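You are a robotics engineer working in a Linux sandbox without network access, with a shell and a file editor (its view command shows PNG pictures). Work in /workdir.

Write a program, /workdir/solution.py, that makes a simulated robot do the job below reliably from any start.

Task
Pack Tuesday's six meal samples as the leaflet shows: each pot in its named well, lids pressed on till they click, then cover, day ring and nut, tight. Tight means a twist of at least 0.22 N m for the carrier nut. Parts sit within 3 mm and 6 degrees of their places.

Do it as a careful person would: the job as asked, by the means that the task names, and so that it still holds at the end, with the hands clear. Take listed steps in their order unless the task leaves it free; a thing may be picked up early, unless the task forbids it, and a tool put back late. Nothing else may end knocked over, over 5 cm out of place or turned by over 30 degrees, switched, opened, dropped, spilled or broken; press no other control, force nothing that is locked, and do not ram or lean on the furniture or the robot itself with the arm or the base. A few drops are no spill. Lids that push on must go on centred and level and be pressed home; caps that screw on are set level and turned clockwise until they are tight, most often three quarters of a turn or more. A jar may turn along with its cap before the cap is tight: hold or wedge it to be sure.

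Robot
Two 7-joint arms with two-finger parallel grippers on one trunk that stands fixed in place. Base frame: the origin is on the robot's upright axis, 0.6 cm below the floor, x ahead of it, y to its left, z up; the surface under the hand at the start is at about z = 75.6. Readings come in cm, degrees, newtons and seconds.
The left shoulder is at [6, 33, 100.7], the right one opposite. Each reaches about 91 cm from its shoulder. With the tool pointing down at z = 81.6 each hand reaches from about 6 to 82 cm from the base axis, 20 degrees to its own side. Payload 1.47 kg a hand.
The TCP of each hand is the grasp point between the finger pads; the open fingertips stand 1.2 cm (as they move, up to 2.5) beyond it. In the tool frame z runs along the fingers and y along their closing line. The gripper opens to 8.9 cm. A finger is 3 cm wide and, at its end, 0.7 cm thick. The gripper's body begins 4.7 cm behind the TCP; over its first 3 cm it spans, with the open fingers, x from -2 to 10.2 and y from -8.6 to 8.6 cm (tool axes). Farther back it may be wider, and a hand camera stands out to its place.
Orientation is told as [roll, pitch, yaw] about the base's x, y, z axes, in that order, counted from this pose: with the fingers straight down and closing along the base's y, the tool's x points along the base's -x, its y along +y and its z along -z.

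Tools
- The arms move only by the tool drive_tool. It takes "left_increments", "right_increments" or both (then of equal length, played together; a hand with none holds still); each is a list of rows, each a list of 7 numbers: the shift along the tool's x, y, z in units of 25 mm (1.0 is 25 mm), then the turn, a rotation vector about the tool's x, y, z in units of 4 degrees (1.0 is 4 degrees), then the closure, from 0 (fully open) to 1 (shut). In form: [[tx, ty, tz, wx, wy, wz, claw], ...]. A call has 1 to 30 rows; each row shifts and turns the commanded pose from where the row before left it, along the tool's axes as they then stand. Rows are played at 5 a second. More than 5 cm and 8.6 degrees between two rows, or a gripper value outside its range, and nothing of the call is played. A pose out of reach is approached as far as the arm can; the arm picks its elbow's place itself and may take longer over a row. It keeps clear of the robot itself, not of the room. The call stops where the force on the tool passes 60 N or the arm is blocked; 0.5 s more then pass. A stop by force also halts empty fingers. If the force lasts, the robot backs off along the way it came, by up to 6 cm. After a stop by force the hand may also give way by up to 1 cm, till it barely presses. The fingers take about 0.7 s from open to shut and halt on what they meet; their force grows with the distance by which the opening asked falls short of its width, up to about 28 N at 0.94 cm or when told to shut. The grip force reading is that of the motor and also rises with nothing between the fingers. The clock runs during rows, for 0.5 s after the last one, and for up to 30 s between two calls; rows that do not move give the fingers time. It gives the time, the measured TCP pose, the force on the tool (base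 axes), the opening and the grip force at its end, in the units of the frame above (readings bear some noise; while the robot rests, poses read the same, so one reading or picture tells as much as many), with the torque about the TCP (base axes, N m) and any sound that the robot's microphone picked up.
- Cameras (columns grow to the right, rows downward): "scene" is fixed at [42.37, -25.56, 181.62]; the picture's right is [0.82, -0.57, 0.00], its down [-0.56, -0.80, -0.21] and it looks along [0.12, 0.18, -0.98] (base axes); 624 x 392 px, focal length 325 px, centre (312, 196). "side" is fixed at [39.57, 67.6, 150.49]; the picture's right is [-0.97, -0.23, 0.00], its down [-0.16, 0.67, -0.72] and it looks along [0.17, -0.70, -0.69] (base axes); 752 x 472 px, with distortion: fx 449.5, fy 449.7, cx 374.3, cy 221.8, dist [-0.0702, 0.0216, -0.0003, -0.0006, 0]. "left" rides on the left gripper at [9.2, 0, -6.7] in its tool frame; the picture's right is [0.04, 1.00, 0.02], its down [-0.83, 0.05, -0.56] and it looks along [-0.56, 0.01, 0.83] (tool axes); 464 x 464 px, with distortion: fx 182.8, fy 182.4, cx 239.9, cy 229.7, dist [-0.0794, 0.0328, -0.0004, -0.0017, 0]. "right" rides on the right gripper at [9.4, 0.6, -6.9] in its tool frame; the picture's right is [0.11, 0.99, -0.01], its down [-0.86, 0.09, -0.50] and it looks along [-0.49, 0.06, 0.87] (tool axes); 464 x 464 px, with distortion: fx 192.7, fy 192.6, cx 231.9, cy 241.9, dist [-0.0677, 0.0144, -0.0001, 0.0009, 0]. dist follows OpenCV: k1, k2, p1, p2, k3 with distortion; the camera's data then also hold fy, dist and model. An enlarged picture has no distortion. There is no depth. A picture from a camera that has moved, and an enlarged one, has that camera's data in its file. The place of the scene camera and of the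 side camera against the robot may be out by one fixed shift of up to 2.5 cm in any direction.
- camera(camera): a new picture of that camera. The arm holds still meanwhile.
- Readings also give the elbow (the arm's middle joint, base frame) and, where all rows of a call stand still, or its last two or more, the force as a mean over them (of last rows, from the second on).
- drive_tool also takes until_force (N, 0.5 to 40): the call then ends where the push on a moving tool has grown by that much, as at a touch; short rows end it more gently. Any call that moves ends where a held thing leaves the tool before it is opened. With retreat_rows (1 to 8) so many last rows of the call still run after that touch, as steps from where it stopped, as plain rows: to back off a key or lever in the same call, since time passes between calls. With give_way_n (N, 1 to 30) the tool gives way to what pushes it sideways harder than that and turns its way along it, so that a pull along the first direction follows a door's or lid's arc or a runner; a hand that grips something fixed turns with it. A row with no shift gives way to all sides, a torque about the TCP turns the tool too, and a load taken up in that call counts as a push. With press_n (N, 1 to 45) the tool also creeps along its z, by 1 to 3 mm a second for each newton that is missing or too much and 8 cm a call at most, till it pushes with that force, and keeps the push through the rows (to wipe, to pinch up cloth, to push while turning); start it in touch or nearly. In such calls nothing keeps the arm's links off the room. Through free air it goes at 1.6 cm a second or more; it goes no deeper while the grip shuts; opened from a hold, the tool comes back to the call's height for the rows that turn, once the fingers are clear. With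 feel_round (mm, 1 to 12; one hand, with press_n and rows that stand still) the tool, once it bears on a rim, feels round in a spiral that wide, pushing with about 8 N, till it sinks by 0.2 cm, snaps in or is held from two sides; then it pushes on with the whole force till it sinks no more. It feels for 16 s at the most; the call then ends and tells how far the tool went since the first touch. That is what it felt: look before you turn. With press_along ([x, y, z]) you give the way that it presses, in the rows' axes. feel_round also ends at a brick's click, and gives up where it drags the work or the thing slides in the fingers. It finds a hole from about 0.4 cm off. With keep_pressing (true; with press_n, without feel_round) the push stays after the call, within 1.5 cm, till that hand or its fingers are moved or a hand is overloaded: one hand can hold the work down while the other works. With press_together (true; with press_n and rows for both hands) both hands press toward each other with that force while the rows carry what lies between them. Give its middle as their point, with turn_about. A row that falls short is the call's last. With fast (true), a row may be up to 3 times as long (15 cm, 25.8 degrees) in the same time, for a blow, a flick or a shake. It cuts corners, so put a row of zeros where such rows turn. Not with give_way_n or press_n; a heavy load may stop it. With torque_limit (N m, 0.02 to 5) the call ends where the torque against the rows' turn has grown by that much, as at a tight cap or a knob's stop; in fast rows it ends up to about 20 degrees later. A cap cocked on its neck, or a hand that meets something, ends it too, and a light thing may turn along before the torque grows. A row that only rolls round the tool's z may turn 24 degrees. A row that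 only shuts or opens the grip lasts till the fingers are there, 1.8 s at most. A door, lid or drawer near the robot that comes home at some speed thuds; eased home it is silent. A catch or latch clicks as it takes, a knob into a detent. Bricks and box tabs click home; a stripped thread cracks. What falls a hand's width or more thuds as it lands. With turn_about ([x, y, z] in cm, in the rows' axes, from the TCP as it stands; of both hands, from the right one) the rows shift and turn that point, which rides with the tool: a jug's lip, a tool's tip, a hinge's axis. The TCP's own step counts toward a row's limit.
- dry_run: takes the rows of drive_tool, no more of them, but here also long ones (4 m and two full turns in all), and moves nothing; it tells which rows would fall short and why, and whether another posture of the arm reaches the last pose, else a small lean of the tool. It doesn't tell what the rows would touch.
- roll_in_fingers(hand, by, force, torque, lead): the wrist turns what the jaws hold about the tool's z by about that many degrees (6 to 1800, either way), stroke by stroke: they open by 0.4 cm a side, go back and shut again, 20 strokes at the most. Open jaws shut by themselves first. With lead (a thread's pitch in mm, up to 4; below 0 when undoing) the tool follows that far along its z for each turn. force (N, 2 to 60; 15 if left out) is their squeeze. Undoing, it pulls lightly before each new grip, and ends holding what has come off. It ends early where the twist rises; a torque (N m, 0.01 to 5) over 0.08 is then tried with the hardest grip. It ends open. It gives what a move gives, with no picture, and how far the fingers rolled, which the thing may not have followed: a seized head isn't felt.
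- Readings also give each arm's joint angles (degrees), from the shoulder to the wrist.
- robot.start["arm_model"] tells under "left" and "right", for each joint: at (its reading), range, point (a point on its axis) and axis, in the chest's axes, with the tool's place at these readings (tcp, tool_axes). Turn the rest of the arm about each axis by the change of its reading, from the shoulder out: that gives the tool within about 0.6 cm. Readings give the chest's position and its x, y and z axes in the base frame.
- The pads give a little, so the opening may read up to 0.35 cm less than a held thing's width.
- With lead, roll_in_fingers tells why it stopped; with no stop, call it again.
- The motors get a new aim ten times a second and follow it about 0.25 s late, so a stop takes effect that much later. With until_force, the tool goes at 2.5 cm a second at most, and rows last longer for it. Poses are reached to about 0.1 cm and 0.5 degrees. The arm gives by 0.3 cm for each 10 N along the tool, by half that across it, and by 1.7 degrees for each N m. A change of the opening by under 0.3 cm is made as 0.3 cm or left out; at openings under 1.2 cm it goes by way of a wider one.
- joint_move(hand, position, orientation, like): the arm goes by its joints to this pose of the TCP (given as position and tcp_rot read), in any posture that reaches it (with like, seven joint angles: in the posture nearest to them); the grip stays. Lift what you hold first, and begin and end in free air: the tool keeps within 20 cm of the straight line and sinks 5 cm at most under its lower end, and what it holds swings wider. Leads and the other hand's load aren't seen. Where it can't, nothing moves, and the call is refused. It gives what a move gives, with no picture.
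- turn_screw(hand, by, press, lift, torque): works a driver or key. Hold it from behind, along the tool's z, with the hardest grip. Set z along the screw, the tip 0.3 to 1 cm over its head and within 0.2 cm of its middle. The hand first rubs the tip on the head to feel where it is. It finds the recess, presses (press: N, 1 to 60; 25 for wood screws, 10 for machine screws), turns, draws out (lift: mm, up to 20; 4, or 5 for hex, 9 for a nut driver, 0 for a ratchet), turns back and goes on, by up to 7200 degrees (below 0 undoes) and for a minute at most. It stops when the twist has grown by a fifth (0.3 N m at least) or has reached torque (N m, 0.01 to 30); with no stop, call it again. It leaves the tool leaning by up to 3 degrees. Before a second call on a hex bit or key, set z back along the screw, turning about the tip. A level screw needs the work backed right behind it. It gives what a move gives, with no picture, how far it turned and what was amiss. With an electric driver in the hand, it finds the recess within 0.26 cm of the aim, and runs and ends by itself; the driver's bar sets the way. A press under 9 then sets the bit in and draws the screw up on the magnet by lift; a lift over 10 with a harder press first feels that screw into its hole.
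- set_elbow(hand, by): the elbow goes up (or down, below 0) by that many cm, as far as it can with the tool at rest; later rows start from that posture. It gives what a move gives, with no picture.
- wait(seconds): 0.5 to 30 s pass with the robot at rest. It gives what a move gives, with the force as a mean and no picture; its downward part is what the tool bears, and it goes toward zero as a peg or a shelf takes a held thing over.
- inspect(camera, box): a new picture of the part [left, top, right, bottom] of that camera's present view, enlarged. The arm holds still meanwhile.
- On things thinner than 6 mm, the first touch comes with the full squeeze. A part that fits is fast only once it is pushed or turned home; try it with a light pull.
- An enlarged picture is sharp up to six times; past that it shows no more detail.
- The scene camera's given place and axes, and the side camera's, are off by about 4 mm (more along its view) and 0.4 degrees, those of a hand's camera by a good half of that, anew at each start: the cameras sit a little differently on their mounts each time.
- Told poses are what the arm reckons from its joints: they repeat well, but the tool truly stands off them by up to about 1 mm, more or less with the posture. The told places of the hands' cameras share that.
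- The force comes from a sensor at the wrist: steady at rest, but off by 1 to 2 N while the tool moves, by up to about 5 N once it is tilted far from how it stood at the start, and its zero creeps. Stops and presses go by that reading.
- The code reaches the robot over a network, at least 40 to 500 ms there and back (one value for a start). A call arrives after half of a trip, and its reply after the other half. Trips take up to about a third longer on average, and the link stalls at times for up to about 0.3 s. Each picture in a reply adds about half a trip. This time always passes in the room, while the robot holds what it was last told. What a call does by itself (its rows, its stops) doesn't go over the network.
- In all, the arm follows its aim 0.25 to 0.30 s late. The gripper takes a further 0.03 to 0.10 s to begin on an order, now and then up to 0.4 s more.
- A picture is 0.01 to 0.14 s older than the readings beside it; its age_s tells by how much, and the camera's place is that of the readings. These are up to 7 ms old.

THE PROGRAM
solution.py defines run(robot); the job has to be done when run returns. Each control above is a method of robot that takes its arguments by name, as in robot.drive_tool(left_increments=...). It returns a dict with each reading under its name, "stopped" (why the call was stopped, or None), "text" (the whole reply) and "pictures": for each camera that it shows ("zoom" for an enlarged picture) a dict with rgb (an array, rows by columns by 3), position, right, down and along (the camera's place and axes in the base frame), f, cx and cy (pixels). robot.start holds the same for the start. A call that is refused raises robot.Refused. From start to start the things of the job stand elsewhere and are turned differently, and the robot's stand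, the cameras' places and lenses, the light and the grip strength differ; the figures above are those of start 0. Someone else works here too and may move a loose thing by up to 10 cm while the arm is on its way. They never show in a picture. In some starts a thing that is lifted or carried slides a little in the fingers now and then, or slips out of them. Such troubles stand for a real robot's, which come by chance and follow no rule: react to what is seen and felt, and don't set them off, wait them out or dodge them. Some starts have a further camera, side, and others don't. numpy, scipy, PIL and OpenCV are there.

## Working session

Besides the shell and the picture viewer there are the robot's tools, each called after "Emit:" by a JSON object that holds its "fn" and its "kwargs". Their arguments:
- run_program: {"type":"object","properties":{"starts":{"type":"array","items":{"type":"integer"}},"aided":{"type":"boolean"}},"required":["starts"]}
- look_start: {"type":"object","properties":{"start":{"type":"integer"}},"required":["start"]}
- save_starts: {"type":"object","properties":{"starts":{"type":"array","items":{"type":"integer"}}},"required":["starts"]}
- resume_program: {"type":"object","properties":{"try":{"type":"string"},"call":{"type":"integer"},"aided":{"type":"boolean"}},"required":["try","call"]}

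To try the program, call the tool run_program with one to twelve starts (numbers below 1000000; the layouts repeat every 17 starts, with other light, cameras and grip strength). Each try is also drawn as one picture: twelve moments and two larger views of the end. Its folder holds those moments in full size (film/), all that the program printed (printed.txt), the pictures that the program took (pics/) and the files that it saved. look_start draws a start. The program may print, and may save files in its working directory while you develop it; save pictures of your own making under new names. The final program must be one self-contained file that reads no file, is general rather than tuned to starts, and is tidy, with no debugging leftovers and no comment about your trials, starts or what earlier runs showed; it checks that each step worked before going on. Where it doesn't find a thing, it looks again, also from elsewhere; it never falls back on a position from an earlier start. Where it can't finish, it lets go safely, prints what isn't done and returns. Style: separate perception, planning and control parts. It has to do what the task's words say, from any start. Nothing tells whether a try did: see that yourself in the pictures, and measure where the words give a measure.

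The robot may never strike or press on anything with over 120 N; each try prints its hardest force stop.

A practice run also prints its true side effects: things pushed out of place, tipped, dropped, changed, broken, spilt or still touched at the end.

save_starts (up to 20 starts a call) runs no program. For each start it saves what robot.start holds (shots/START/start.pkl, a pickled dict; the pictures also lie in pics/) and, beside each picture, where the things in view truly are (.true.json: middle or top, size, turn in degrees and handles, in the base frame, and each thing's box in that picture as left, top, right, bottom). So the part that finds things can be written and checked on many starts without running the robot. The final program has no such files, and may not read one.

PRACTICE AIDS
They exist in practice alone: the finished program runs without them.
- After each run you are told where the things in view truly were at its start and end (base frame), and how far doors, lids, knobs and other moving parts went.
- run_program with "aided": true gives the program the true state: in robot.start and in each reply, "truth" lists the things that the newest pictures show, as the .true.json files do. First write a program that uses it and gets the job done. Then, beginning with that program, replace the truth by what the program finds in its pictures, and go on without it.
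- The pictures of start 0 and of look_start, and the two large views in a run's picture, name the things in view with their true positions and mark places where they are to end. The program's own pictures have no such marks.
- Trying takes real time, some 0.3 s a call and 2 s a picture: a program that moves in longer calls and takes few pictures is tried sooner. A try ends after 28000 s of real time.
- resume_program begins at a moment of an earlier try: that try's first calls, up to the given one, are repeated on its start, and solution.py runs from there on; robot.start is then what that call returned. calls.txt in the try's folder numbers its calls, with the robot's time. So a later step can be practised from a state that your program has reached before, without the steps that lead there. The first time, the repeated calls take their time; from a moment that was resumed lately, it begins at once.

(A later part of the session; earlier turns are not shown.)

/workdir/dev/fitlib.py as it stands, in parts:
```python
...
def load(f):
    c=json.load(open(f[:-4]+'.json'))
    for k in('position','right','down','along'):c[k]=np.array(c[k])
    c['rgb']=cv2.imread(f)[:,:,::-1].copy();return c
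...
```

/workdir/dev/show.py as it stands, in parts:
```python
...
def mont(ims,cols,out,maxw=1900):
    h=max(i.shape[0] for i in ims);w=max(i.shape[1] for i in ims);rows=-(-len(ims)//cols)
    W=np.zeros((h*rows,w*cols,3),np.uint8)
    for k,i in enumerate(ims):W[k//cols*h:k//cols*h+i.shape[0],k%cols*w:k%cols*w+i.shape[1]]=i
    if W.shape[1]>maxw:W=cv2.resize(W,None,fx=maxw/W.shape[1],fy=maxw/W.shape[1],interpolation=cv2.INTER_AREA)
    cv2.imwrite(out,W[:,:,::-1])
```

View /workdir/out/m1.png

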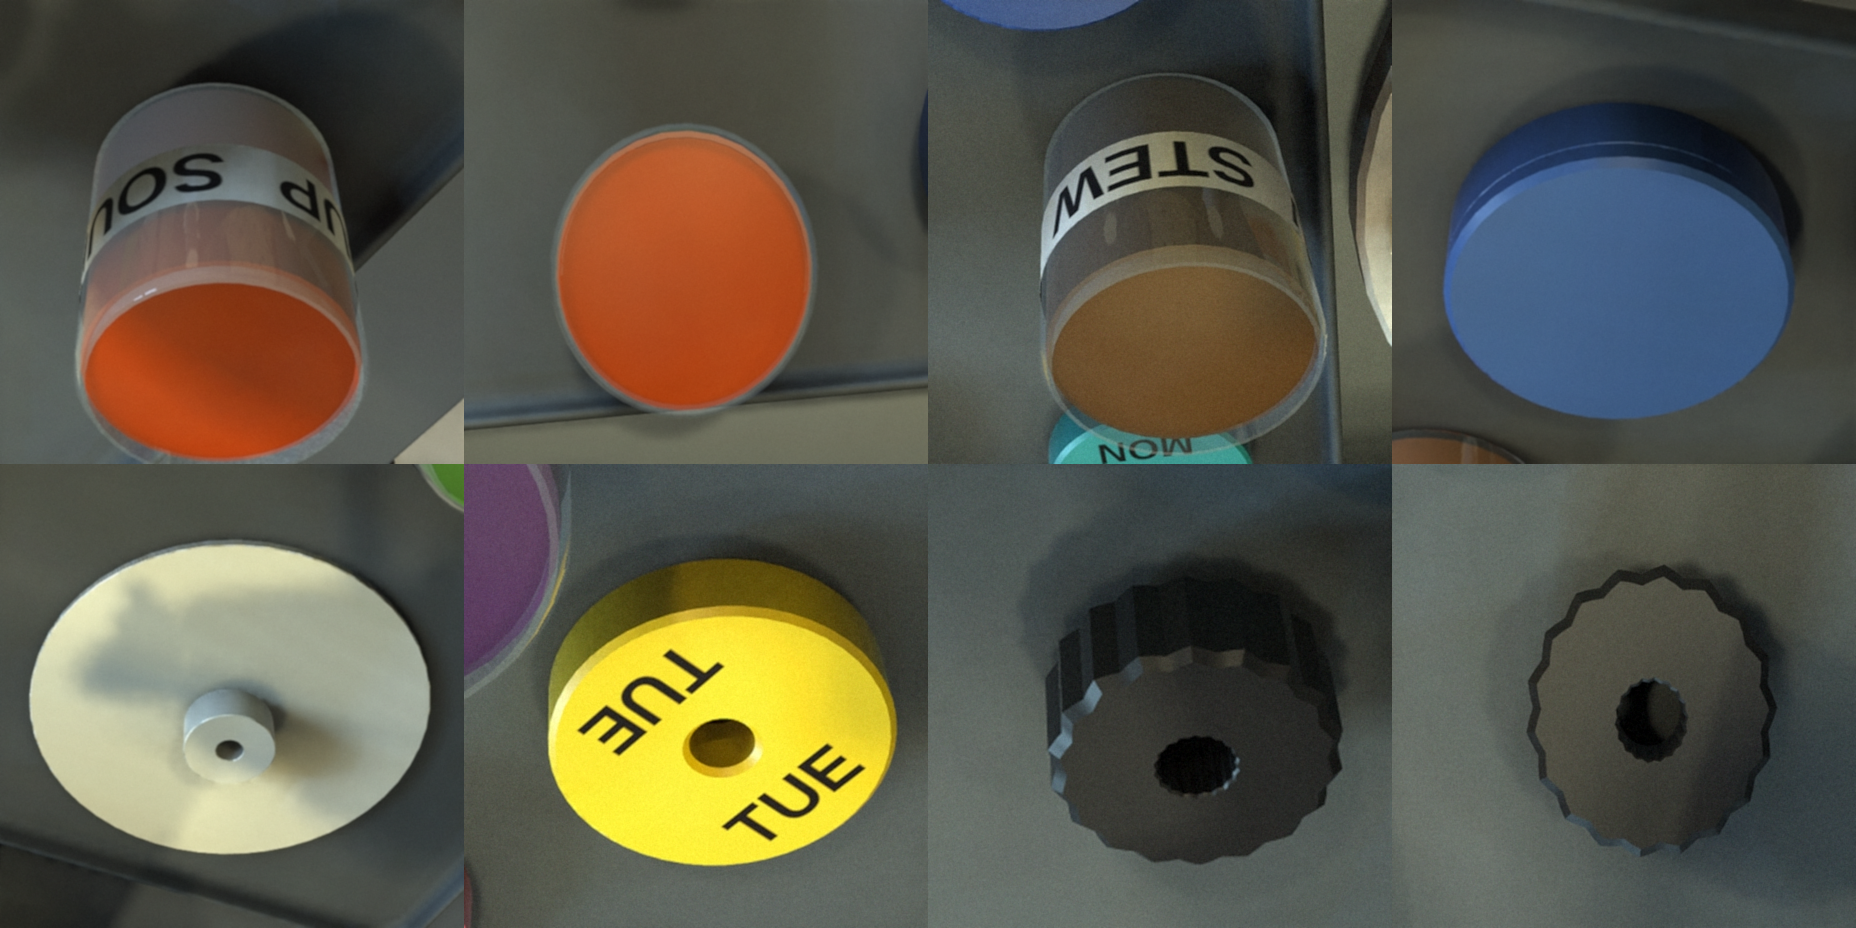

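```bash
cd /workdir; ls; ls dev out runs; cat dev/base.py dev/arm2.py; cat dev/fitlib.py
```

```text
dev
out
pics
runs
shots
solution.py
start0
dev:
arm2.py
base.py
e1.py
e2.py
e3.py
e4.py
f1.py
fitlib.py
g1.py
mont.py
o1.py
pp.sh
show.py
stats.py
truthlist.py

out:
f.png
m1.png
m2.png
m3.png

runs:
002_start0
005_start0
006_start0
007_start2
007_start5
008_start1
008_start15
008_start16
008_start5
008_start6
008_start8
import numpy as np, cv2, pickle, json
from scipy.spatial.transform import Rotation as Rot
DOWN=np.diag([-1.,1.,-1.])
def orient(yaw,pitch=0.,roll=0.):
    return Rot.from_euler('xyz',[roll,pitch,yaw],degrees=True).as_matrix()@DOWN
def tip_beyond(w):
    return 5.91+np.sqrt(5.5**2-(w/2-0.9)**2)+6.05-14.98
class Arm:
    def __init__(s,robot,side):
        s.robot=robot;s.side=side;s.take(robot.start);s.claw=1-s.w/8.9 if s.w<8.7 else 0
    def take(s,r):
        k=s.side
        s.p=np.array(r[k+'_position']);a=r[k+'_tcp_rot'];s.rot=a;s.R=orient(a[2],a[1],a[0]);s.w=r[k+'_grip_width'];s.f=np.array(r[k+'_ft_force']);s.r=r
    def show(s,tag=''):
        r=s.r;k=s.side
        extra=[l for l in r['text'].split('\n') if not l.startswith(('left_','right_','chest','t:')) and 'joints allow' not in l]
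        print(tag,k,'t',r.get('t'),s.p,s.rot,'F',s.f,'T',r[k+'_ft_torque'],'w',s.w,r[k+'_finger_force'],'q',r[k+'_joint angles'],r['stopped'],extra)
    def drive(s,rows,tag='',**kw):
        r=s.robot.drive_tool(**{s.side+'_increments':[[float(x) for x in row] for row in rows]},**kw);s.take(r);s.show(tag);return r
    def rows(s,p,R,step=4.,turn=7.,p0=None,R0=None):
        p0=s.p if p0 is None else p0;R0=s.R if R0 is None else R0
        p=np.array(p,float);rv=Rot.from_matrix(R0.T@R).as_rotvec()
        n=max(1,int(np.ceil(max(np.linalg.norm(p-p0)/step,np.degrees(np.linalg.norm(rv))/turn))))
        out=[]
        for i in range(n):
            Ri=R0@Rot.from_rotvec(rv*i/n).as_matrix()
            out.append([*(Ri.T@(p-p0)/n/2.5),*(np.degrees(rv)/n/4),s.claw])
        return out
    def move(s,p,R=None,step=4.,tag='move',**kw):
        R=s.R if R is None else R
        rows=s.rows(p,R,step)
        for i in range(0,len(rows),30): r=s.drive(rows[i:i+30],tag+str(np.round(p,2)),**kw)
        return r
    def grip(s,w,n=1):
        s.claw=float(np.clip(1-w/8.9,0,1));return s.drive([[0,0,0,0,0,0,s.claw]]*n,'grip %.2f'%w)
def project(c,P):
    d=np.asarray(P,float)-np.asarray(c['position'])
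    z=d@np.asarray(c['along']);x=d@np.asarray(c['right'])/z;y=d@np.asarray(c['down'])/z
    if 'dist' in c:
        k1,k2,p1,p2,k3=c['dist'];r2=x*x+y*y;g=1+r2*(k1+r2*(k2+r2*k3))
        x,y=x*g+2*p1*x*y+p2*(r2+2*x*x),y*g+p1*(r2+2*y*y)+2*p2*x*y
    return np.stack([c['f']*x+c['cx'],c.get('fy',c['f'])*y+c['cy']],-1)
class Eye:
    def __init__(s,robot,arm,first=None):
        s.robot=robot;s.arm=arm
        c=robot.start['pictures'].get(arm.side) if robot.start.get('pictures') else None
        if c is None: c=robot.camera(camera=arm.side)['pictures'][arm.side]
        s.c=c;s.off=arm.R.T@(c['position']-arm.p);s.ax={k:arm.R.T@c[k] for k in('right','down','along')}
    def now(s):
        c=dict(s.c);a=s.arm;c['position']=a.p+a.R@s.off
        for k in s.ax:c[k]=a.R@s.ax[k]
        return c
    def zoom(s,P,rad):
        c=s.now();P=np.array(P,float)
        uv=project(c,[P+rad*np.array(d) for d in[(1,0,0),(-1,0,0),(0,1,0),(0,-1,0),(.7,.7,0),(-.7,.7,0),(.7,-.7,0),(-.7,-.7,0)]])
        b=np.clip(np.r_[uv.min(0),uv.max(0)],0,464)
        return s.robot.inspect(camera=s.arm.side,box=[int(x) for x in b])
def things(r,name): return [t for t in r['truth'] if name in t['name']]
class Arm2(Arm):
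    def __init__(s,robot,side):
        super().__init__(robot,side);s.cp=s.p.copy();s.cR=s.R.copy()
    def show(s,tag=''):
        r=s.r;k=s.side
        extra=[l for l in r['text'].split('\n') if not l.startswith(('left_','right_','chest','t:')) and 'joints allow' not in l]
        print(tag,k[0],r.get('t'),s.p,'err',(s.p-s.cp).round(2),np.degrees(Rot.from_matrix(s.R@s.cR.T).as_rotvec()).round(1),'F',s.f,'T',r[k+'_ft_torque'],'w',s.w,r[k+'_finger_force'],'q',r[k+'_joint angles'],extra or '')
    def drive(s,rows,tag='',**kw):
        r=s.robot.drive_tool(**{s.side+'_increments':[[float(x) for x in row] for row in rows]},**kw);s.take(r)
        p0=s.cp.copy()
        for row in rows:
            s.cp=s.cp+s.cR@np.array(row[:3])*2.5;s.cR=s.cR@Rot.from_rotvec(np.radians(np.array(row[3:6])*4)).as_matrix()
        if "row's line" in r['text']:
            d=(s.cp-p0)/max(1e-6,np.linalg.norm(s.cp-p0));s.cp=p0+d*((s.p-p0)@d)
        s.show(tag)
        if 'now the measured' in r['text'] or 'out of reach' in r['text'] or 'press_n' in kw: s.sync()
        return r
    def sync(s): s.cp=s.p.copy();s.cR=s.R.copy()
    def move(s,p,R=None,step=4.,tag='move',**kw):
        R=s.cR if R is None else R
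        rows=s.rows(p,R,step,p0=s.cp,R0=s.cR)
        for i in range(0,len(rows),30): r=s.drive(rows[i:i+30],tag,**kw)
        return r
import sys; sys.path.insert(0,'/workdir/dev')
from base import *
from scipy.optimize import least_squares
from scipy.ndimage import map_coordinates, gaussian_filter1d
def load(f):
    c=json.load(open(f[:-4]+'.json'))
    for k in('position','right','down','along'):c[k]=np.array(c[k])
    c['rgb']=cv2.imread(f)[:,:,::-1].copy();return c
def corr(c,e):
    A=np.stack([c['right'],c['down'],c['along']],1)
    d=dict(c);d['position']=c['position']+A@e[:3];A=A@Rot.from_rotvec(np.radians(e[3:6])).as_matrix()
    d['right'],d['down'],d['along']=A.T;return d
def edges(c,P,N,k):
    uv=project(c,P);t=project(c,P+0.01*np.stack([-N[:,1],N[:,0],0*N[:,0]],1))-uv
    n=np.stack([t[:,1],-t[:,0]],1);n/=np.linalg.norm(n,axis=1)[:,None]
    s=np.arange(-k-2,k+2.01,.5)
    Q=(uv[:,None]+n[:,None]*s[None,:,None]-0.5).astype(np.float32)
    pr=cv2.remap(c['rgb'].astype(np.float32),Q[...,0],Q[...,1],cv2.INTER_LINEAR,borderMode=cv2.BORDER_REPLICATE)
    g=np.linalg.norm(gaussian_filter1d(pr,1.5,axis=1,order=1),axis=2)
    i=np.argmax(g[:,4:-4],1)+4;r=np.arange(len(i));a,b,cc=g[r,i-1],g[r,i],g[r,i+1]
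    off=s[i]+.5*np.clip(.5*(a-cc)/(a-2*b+cc-1e-9),-1,1)
    ok=(b>3)&(b>=a)&(b>=cc)&(uv.min(1)>3)&(uv[:,0]<c['rgb'].shape[1]-3)&(uv[:,1]<c['rgb'].shape[0]-3)
    return uv+n*off[:,None],n,ok
def fit(cams,model,p0,free,ks=(8,5,3,2,2),calib=True,draw=None,e0=None):
    p=dict(p0);e=np.zeros(6) if e0 is None else np.array(e0)
    for k in ks:
        obs=[]
        for c in cams:
            cc=corr(c,e);P,N,m=model(p,c);uv,n,ok=edges(cc,P,N,k);ok&=m;obs.append((uv[ok],n[ok],ok))
        def res(x):
            q=dict(p);q.update(zip(free,x));ee=x[len(free):] if calib else e;out=[]
            for c,(uv,n,ok) in zip(cams,obs):
                out.append(((project(corr(c,ee),model(q,c)[0][ok])-uv)*n).sum(1))
            out.append(ee/np.array([.3]*3+[.3]*3)*.3)
            return np.concatenate(out)
        r=least_squares(res,np.r_[[p[f] for f in free],e if calib else []],loss='cauchy',f_scale=k/4)
        p.update(zip(free,r.x))
        if calib:e=r.x[len(free):]
    print({k:round(float(v),3) for k,v in p.items()},'e',e.round(3),'mad',np.median(abs(r.fun)))
    if draw:
        ims=[]
        for c in cams:
            im=cv2.resize(c['rgb'][:,:,::-1],None,fx=2,fy=2,interpolation=cv2.INTER_CUBIC);P,N,m=model(p,c)
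            for u in project(corr(c,e),P[m]):cv2.circle(im,(int(u[0]*2),int(u[1]*2)),1,(255,255,0),-1)
            ims.append(im)
        cv2.imwrite(draw,np.hstack(ims[:2]))
    return p,e
TH=np.linspace(0,2*np.pi,90,endpoint=False);NN=np.stack([np.cos(TH),np.sin(TH),0*TH],1)
def arc(c,x,y,z,r,side):
    P=np.array([x,y,z])+r*NN;v=c['position']-P;d=(v*NN).sum(1)/np.linalg.norm(v,axis=1)
    return P,NN,(d>0.02 if side=='near' else d<-0.02 if side=='far' else d<9)
def cat(L):return [np.concatenate(x) for x in zip(*L)]
```

```bash
cd /workdir; cat dev/f1.py; cat dev/o1.py; cat dev/show.py; cat dev/e4.py
```

```text
from fitlib import *
cams=[load(f'runs/005_start0/pics/{n}_zoom.png') for n in('021','017','003','007','010','014')]
def model(p,c):
    L=[]
    for i in range(6):
        a=np.radians(p['yaw']+60*i);x=p['x']+p['R']*np.cos(a);y=p['y']+p['R']*np.sin(a)
        L+=[arc(c,x,y,p['zt'],p['ro'],'far'),arc(c,x,y,p['zb'],p['ro'],'near'),arc(c,x,y,p['zc'],p['ri'],'near'),arc(c,x,y,p['zb'],p['ri'],'far')]
    if p['full']:
        L+=[arc(c,p['x'],p['y'],p['zb'],p['rb'],'far'),arc(c,p['x'],p['y'],p['zs'],p['rs'],'all'),arc(c,p['x'],p['y'],p['zp'],p['rp'],'all')]
    return cat(L)
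p=dict(x=62.19,y=-3.13,yaw=-98.5,R=7.285,ro=3.215,ri=2.72,zt=78.1,zc=77.9,zb=76.66,rb=11.02,zs=83.2,rs=.95,zp=88.2,rp=.3,full=0)
p,e=fit(cams,model,p,['x','y','yaw'],ks=(14,10,6))
p,e=fit(cams,model,p,['x','y','yaw','R','ro','ri','zt','zc'],e0=e)
p['full']=1
p,e=fit(cams,model,p,[k for k in p if k not in('full','zb')],draw='out/f.png',e0=e)
from fitlib import *
from show import mont
import os
def reg(s,cam='scene'):
    d=pickle.load(open(f'shots/{s}/start.pkl','rb'));c=d['pictures'][cam]
    T=json.load(open(f'shots/{s}/pics/000_{cam}.true.json'))['things']
    U=[t for t in T if 'sample carrier' not in t['name'] and 'box' in t]
    P=np.array([t['centre'] for t in U]);uv=np.array([[(t['box'][0]+t['box'][2])/2,(t['box'][1]+t['box'][3])/2] for t in U])
    r=least_squares(lambda e:np.r_[(project(corr(c,e),P)-uv).ravel(),e[3:]*.7,e[:3]*.1],np.zeros(6),loss='soft_l1',f_scale=.5)
    return corr(c,r.x),T
def ortho(c,C,z,s=5,xr=(-26,36),yr=(-46,46)):
    y,x=np.meshgrid(C[1]+np.arange(yr[1],yr[0],-1/s),C[0]+np.arange(xr[1],xr[0],-1/s))
    uv=project(c,np.stack([x,y,0*x+z],-1)).astype(np.float32)-.5
    return cv2.remap(c['rgb'],uv[...,0],uv[...,1],cv2.INTER_CUBIC)
if __name__=='__main__':
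  ims=[]
  for l in range(17):
    O=[];H=[]
    for s in [s for s in map(int,os.listdir('shots')) if s%17==l]:
        c,T=reg(s);ct=[t for t in json.load(open(f'shots/{s}/pics/000_left.true.json'))['things']+T if t['name']=='sample carrier'][0]
        for L,z in((O,1),(H,14.5)):
            o=ortho(c,ct['centre'],ct['foot_top_z'][0]+z).astype(float);L.append(o/np.median(o.reshape(-1,3),0)*110)
    o=np.sort(O,0)[(len(O)-1)//2];h=np.sort(H,0)[(len(O)-1)//2]
    o[:110,100:360]=h[:110,100:360];o=np.clip(o,0,255).astype(np.uint8)
    for x in(15,20,25):cv2.line(o,(215,(36-x)*5),(245,(36-x)*5),(255,0,0))
    cv2.putText(o,str(l),(5,20),0,.7,(255,255,0),2);ims.append(o)
  mont(ims[:8]+ims[9:],4,'out/m1.png')
import sys,pickle,cv2,numpy as np
def mont(ims,cols,out,maxw=1900):
    h=max(i.shape[0] for i in ims);w=max(i.shape[1] for i in ims);rows=-(-len(ims)//cols)
    W=np.zeros((h*rows,w*cols,3),np.uint8)
    for k,i in enumerate(ims):W[k//cols*h:k//cols*h+i.shape[0],k%cols*w:k%cols*w+i.shape[1]]=i
    if W.shape[1]>maxw:W=cv2.resize(W,None,fx=maxw/W.shape[1],fy=maxw/W.shape[1],interpolation=cv2.INTER_AREA)
    cv2.imwrite(out,W[:,:,::-1])
Arm2.show=lambda s,tag='':None
def run(robot):
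    A={1:Arm2(robot,'left'),-1:Arm2(robot,'right')};E={k:Eye(robot,a) for k,a in A.items()}
    T=robot.start;ct=things(T,'sample carrier')[0];K=ct['size'][0]/22.4;C=np.array(ct['centre']);C[2]=ct['foot_top_z'][0]+2
    D=[];detail=abs(C[0]-55.7)<.2 and abs(C[1]-1.1)<.2
    def keep(tag,r,sg=None):
        D.append(dict(tag=tag,sg=sg,pic=list(r['pictures'].values())[0],truth=r['truth'],**(dict(p=A[sg].p,R=A[sg].R,w=A[sg].w) if sg else {})))
    def park(sg): A[sg].move([36,sg*42,100],orient(70*sg))
    for sg,a in A.items():
        a.take(robot.joint_move(hand=a.side,position=[36,sg*42,100],orientation=[0,0,70*sg],like=[-15,-30,0,138,0,70,-125]));a.cp=np.array([36,sg*42,100.]);a.cR=orient(70*sg)
    for cam in('scene','side'):
        for tag,c,h in(('table',C,(24,46,0)),('leaf',C+[32,0,20],(12,24,14))):
            p=T['pictures'][cam];uv=project(p,[c+np.array(h)*[i,j,i] for i in(-1,1) for j in(-1,1)]);H,W=p['rgb'].shape[:2]
            keep(cam+tag,robot.inspect(camera=cam,box=[int(x) for x in np.clip(np.r_[uv.min(0),uv.max(0)],0,[W,H,W,H])]))
    def view(sg,P,psi,tilt,dist,rad,tag,beta=15):
        a=A[sg];S=np.array([6,33*sg,100.7]);az=np.degrees(np.arctan2(P[1]-S[1],P[0]-S[0]));R=orient(az+psi*sg,-tilt)
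        b=np.radians(beta);p=P-R@(E[sg].off+dist*np.array([-np.sin(b),0,np.cos(b)]))
        while True:
            F=p-24.7*R[:,2]-S;h=F@R[:,2]
            if np.hypot(np.sqrt(F@F-h*h)-7.6,h)<62:break
            p[:2]-=(p-S)[:2]/np.linalg.norm((p-S)[:2])*.5
        a.move(p,R);keep(tag,E[sg].zoom(P,rad),sg)
    for sg in(1,-1):
        mine=[t for t in T['truth'] if (t['centre'][1]-C[1])*sg>5];M=np.mean([t['centre'] for t in mine if 'pot' in t['name']],0)+[2,0,0]
        view(sg,M,50,0,36,20,'tray',10)
        for psi,tilt in((35,22),(100,0),(165,-10)):view(sg,C,psi,tilt,28,13,'carrier')
        if detail:
            for n in('pot','lid','cover','ring','nut'):
                for t in [t for t in mine if n in t['name']][:1]:
                    P=np.array(t['centre']);r=t['size'][0]/2+1.2+(n=='pot')
                    for psi,beta,dist in((30,42,26),(130,36,24),(80,5,20)):view(sg,P,psi,0,dist,r,n,beta)
            for psi,t in((25,20),(25,5)):view(sg,C+[22,sg*20,8],psi,t,36,14,'stand',35)
        park(sg)
    if detail:
        A[1].move([45,15,98],orient(90));A[-1].move([45,-8,107],orient(-90,25));A[-1].move([45,-8,100],orient(-90,80))
        for w in(8.9,6,3):
            A[1].grip(w);keep('grip',robot.camera(camera='right'),1)
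        A[1].move([45,15,98],orient(180));keep('grip',robot.camera(camera='right'),1)
    pickle.dump(dict(start=T,D=D),open('data.pkl','wb'))
```

```bash
cd /workdir; cat > dev/v1.py <<'E'
from fitlib import *
from show import mont
d=pickle.load(open('runs/008_start6/data.pkl','rb'));D=d['D']
mont([D[i]['pic']['rgb'] for i in(8,10,11,13,14,16,29,31,32,34,5,4)],4,'out/m1.png')
for t in d['start']['truth']: print(t['name'],t['centre'],t['size'],t.get('foot_top_z'))
print([(i,x['tag']) for i,x in enumerate(D)])
E
PYTHONPATH=dev python dev/v1.py
```

```text
Traceback (most recent call last):
  File "/workdir/dev/v1.py", line 1, in <module>
    from fitlib import *
  File "/workdir/dev/fitlib.py", line 2, in <module>
    from base import *
  File "/workdir/dev/base.py", line 1, in <module>
    import numpy as np, cv2, pickle, json
ModuleNotFoundError: No module named 'cv2'
```

View /workdir/out/m1.png

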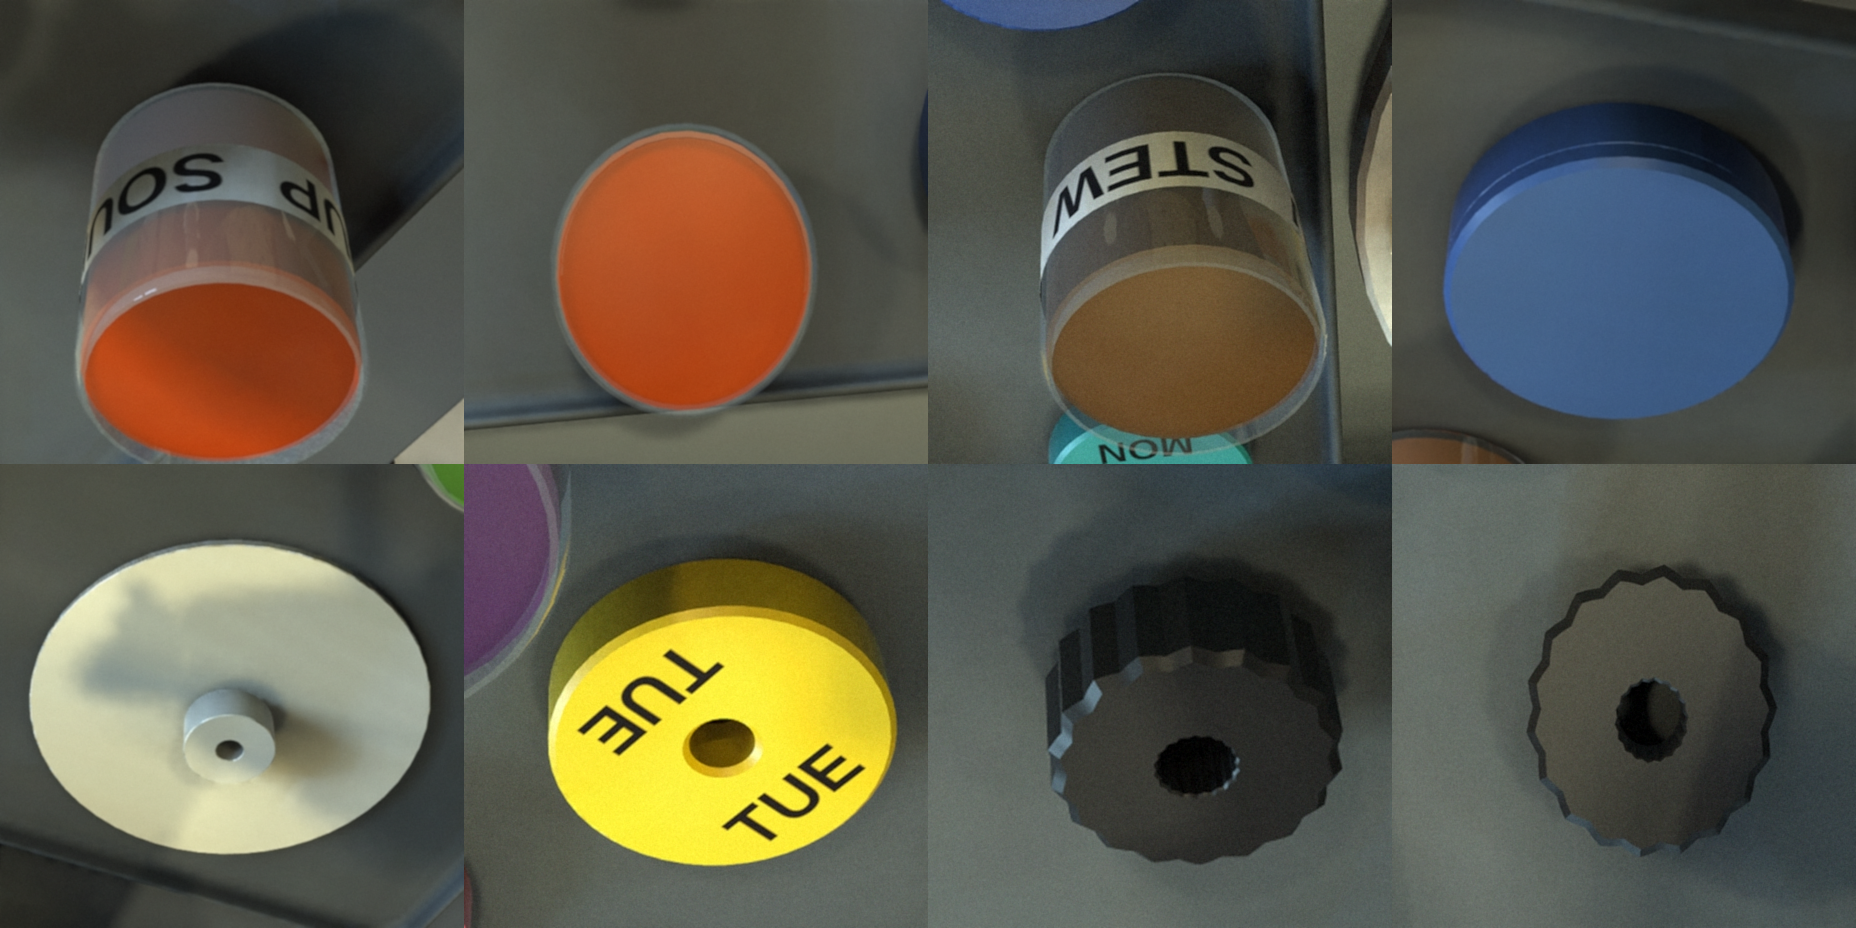

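```bash
cd /workdir; cat > dev/v1.py <<'E'
from fitlib import *
from show import mont
d=pickle.load(open('runs/008_start6/data.pkl','rb'));D=d['D']
mont([D[i]['pic']['rgb'] for i in(4,5,6,7,19,20,21,22)],4,'out/m1.png')
for t in d['start']['truth']: print(t['name'],t['centre'],t['size'],t.get('foot_top_z'))
print([(i,x['tag']) for i,x in enumerate(D)])
E
python dev/v1.py
```

```text
sample carrier [55.7, 1.1, 81.4] [22.8, 22.8, 12.8] [74.9, 87.8]
soup sample pot [52.5, 36.6, 78.5] [5.4, 5.4, 6.0] [75.5, 81.5]
stew sample pot [52.3, -14.2, 78.5] [5.4, 5.4, 6.0] [75.5, 81.5]
peas sample pot [51.1, 27.0, 78.5] [5.4, 5.4, 6.0] [75.5, 81.5]
mash sample pot [49.5, -34.0, 78.5] [5.4, 5.4, 6.0] [75.5, 81.5]
carrots sample pot [51.4, 17.5, 78.5] [5.4, 5.4, 6.0] [75.5, 81.5]
berries sample pot [50.4, -26.0, 78.5] [5.4, 5.4, 6.0] [75.5, 81.5]
carrier cover [66.0, 25.6, 76.5] [15.5, 15.5, 1.9] [75.5, 77.4]
tuesday ring [59.1, -25.0, 76.1] [5.4, 5.4, 1.3] [75.5, 76.8]
sample lid [43.4, 20.3, 76.3] [6.1, 6.1, 1.7] [75.5, 77.2]
sample lid [43.4, 35.1, 76.3] [6.1, 6.1, 1.7] [75.5, 77.2]
sample lid [42.6, 27.8, 76.3] [6.1, 6.1, 1.7] [75.5, 77.2]
sample lid [40.4, -32.9, 76.3] [6.1, 6.1, 1.7] [75.5, 77.2]
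sample lid [44.3, -14.8, 76.3] [6.1, 6.1, 1.7] [75.5, 77.2]
sample lid [40.9, -22.6, 76.3] [6.1, 6.1, 1.7] [75.5, 77.2]
carrier nut [66.5, -21.4, 76.5] [3.4, 3.4, 1.9] [75.5, 77.4]
[(0, 'scenetable'), (1, 'sceneleaf'), (2, 'sidetable'), (3, 'sideleaf'), (4, 'tray'), (5, 'carrier'), (6, 'carrier'), (7, 'carrier'), (8, 'pot'), (9, 'pot'), (10, 'pot'), (11, 'lid'), (12, 'lid'), (13, 'lid'), (14, 'cover'), (15, 'cover'), (16, 'cover'), (17, 'stand'), (18, 'stand'), (19, 'tray'), (20, 'carrier'), (21, 'carrier'), (22, 'carrier'), (23, 'pot'), (24, 'pot'), (25, 'pot'), (26, 'lid'), (27, 'lid'), (28, 'lid'), (29, 'ring'), (30, 'ring'), (31, 'ring'), (32, 'nut'), (33, 'nut'), (34, 'nut'), (35, 'stand'), (36, 'stand'), (37, 'grip'), (38, 'grip'), (39, 'grip'), (40, 'grip')]
```

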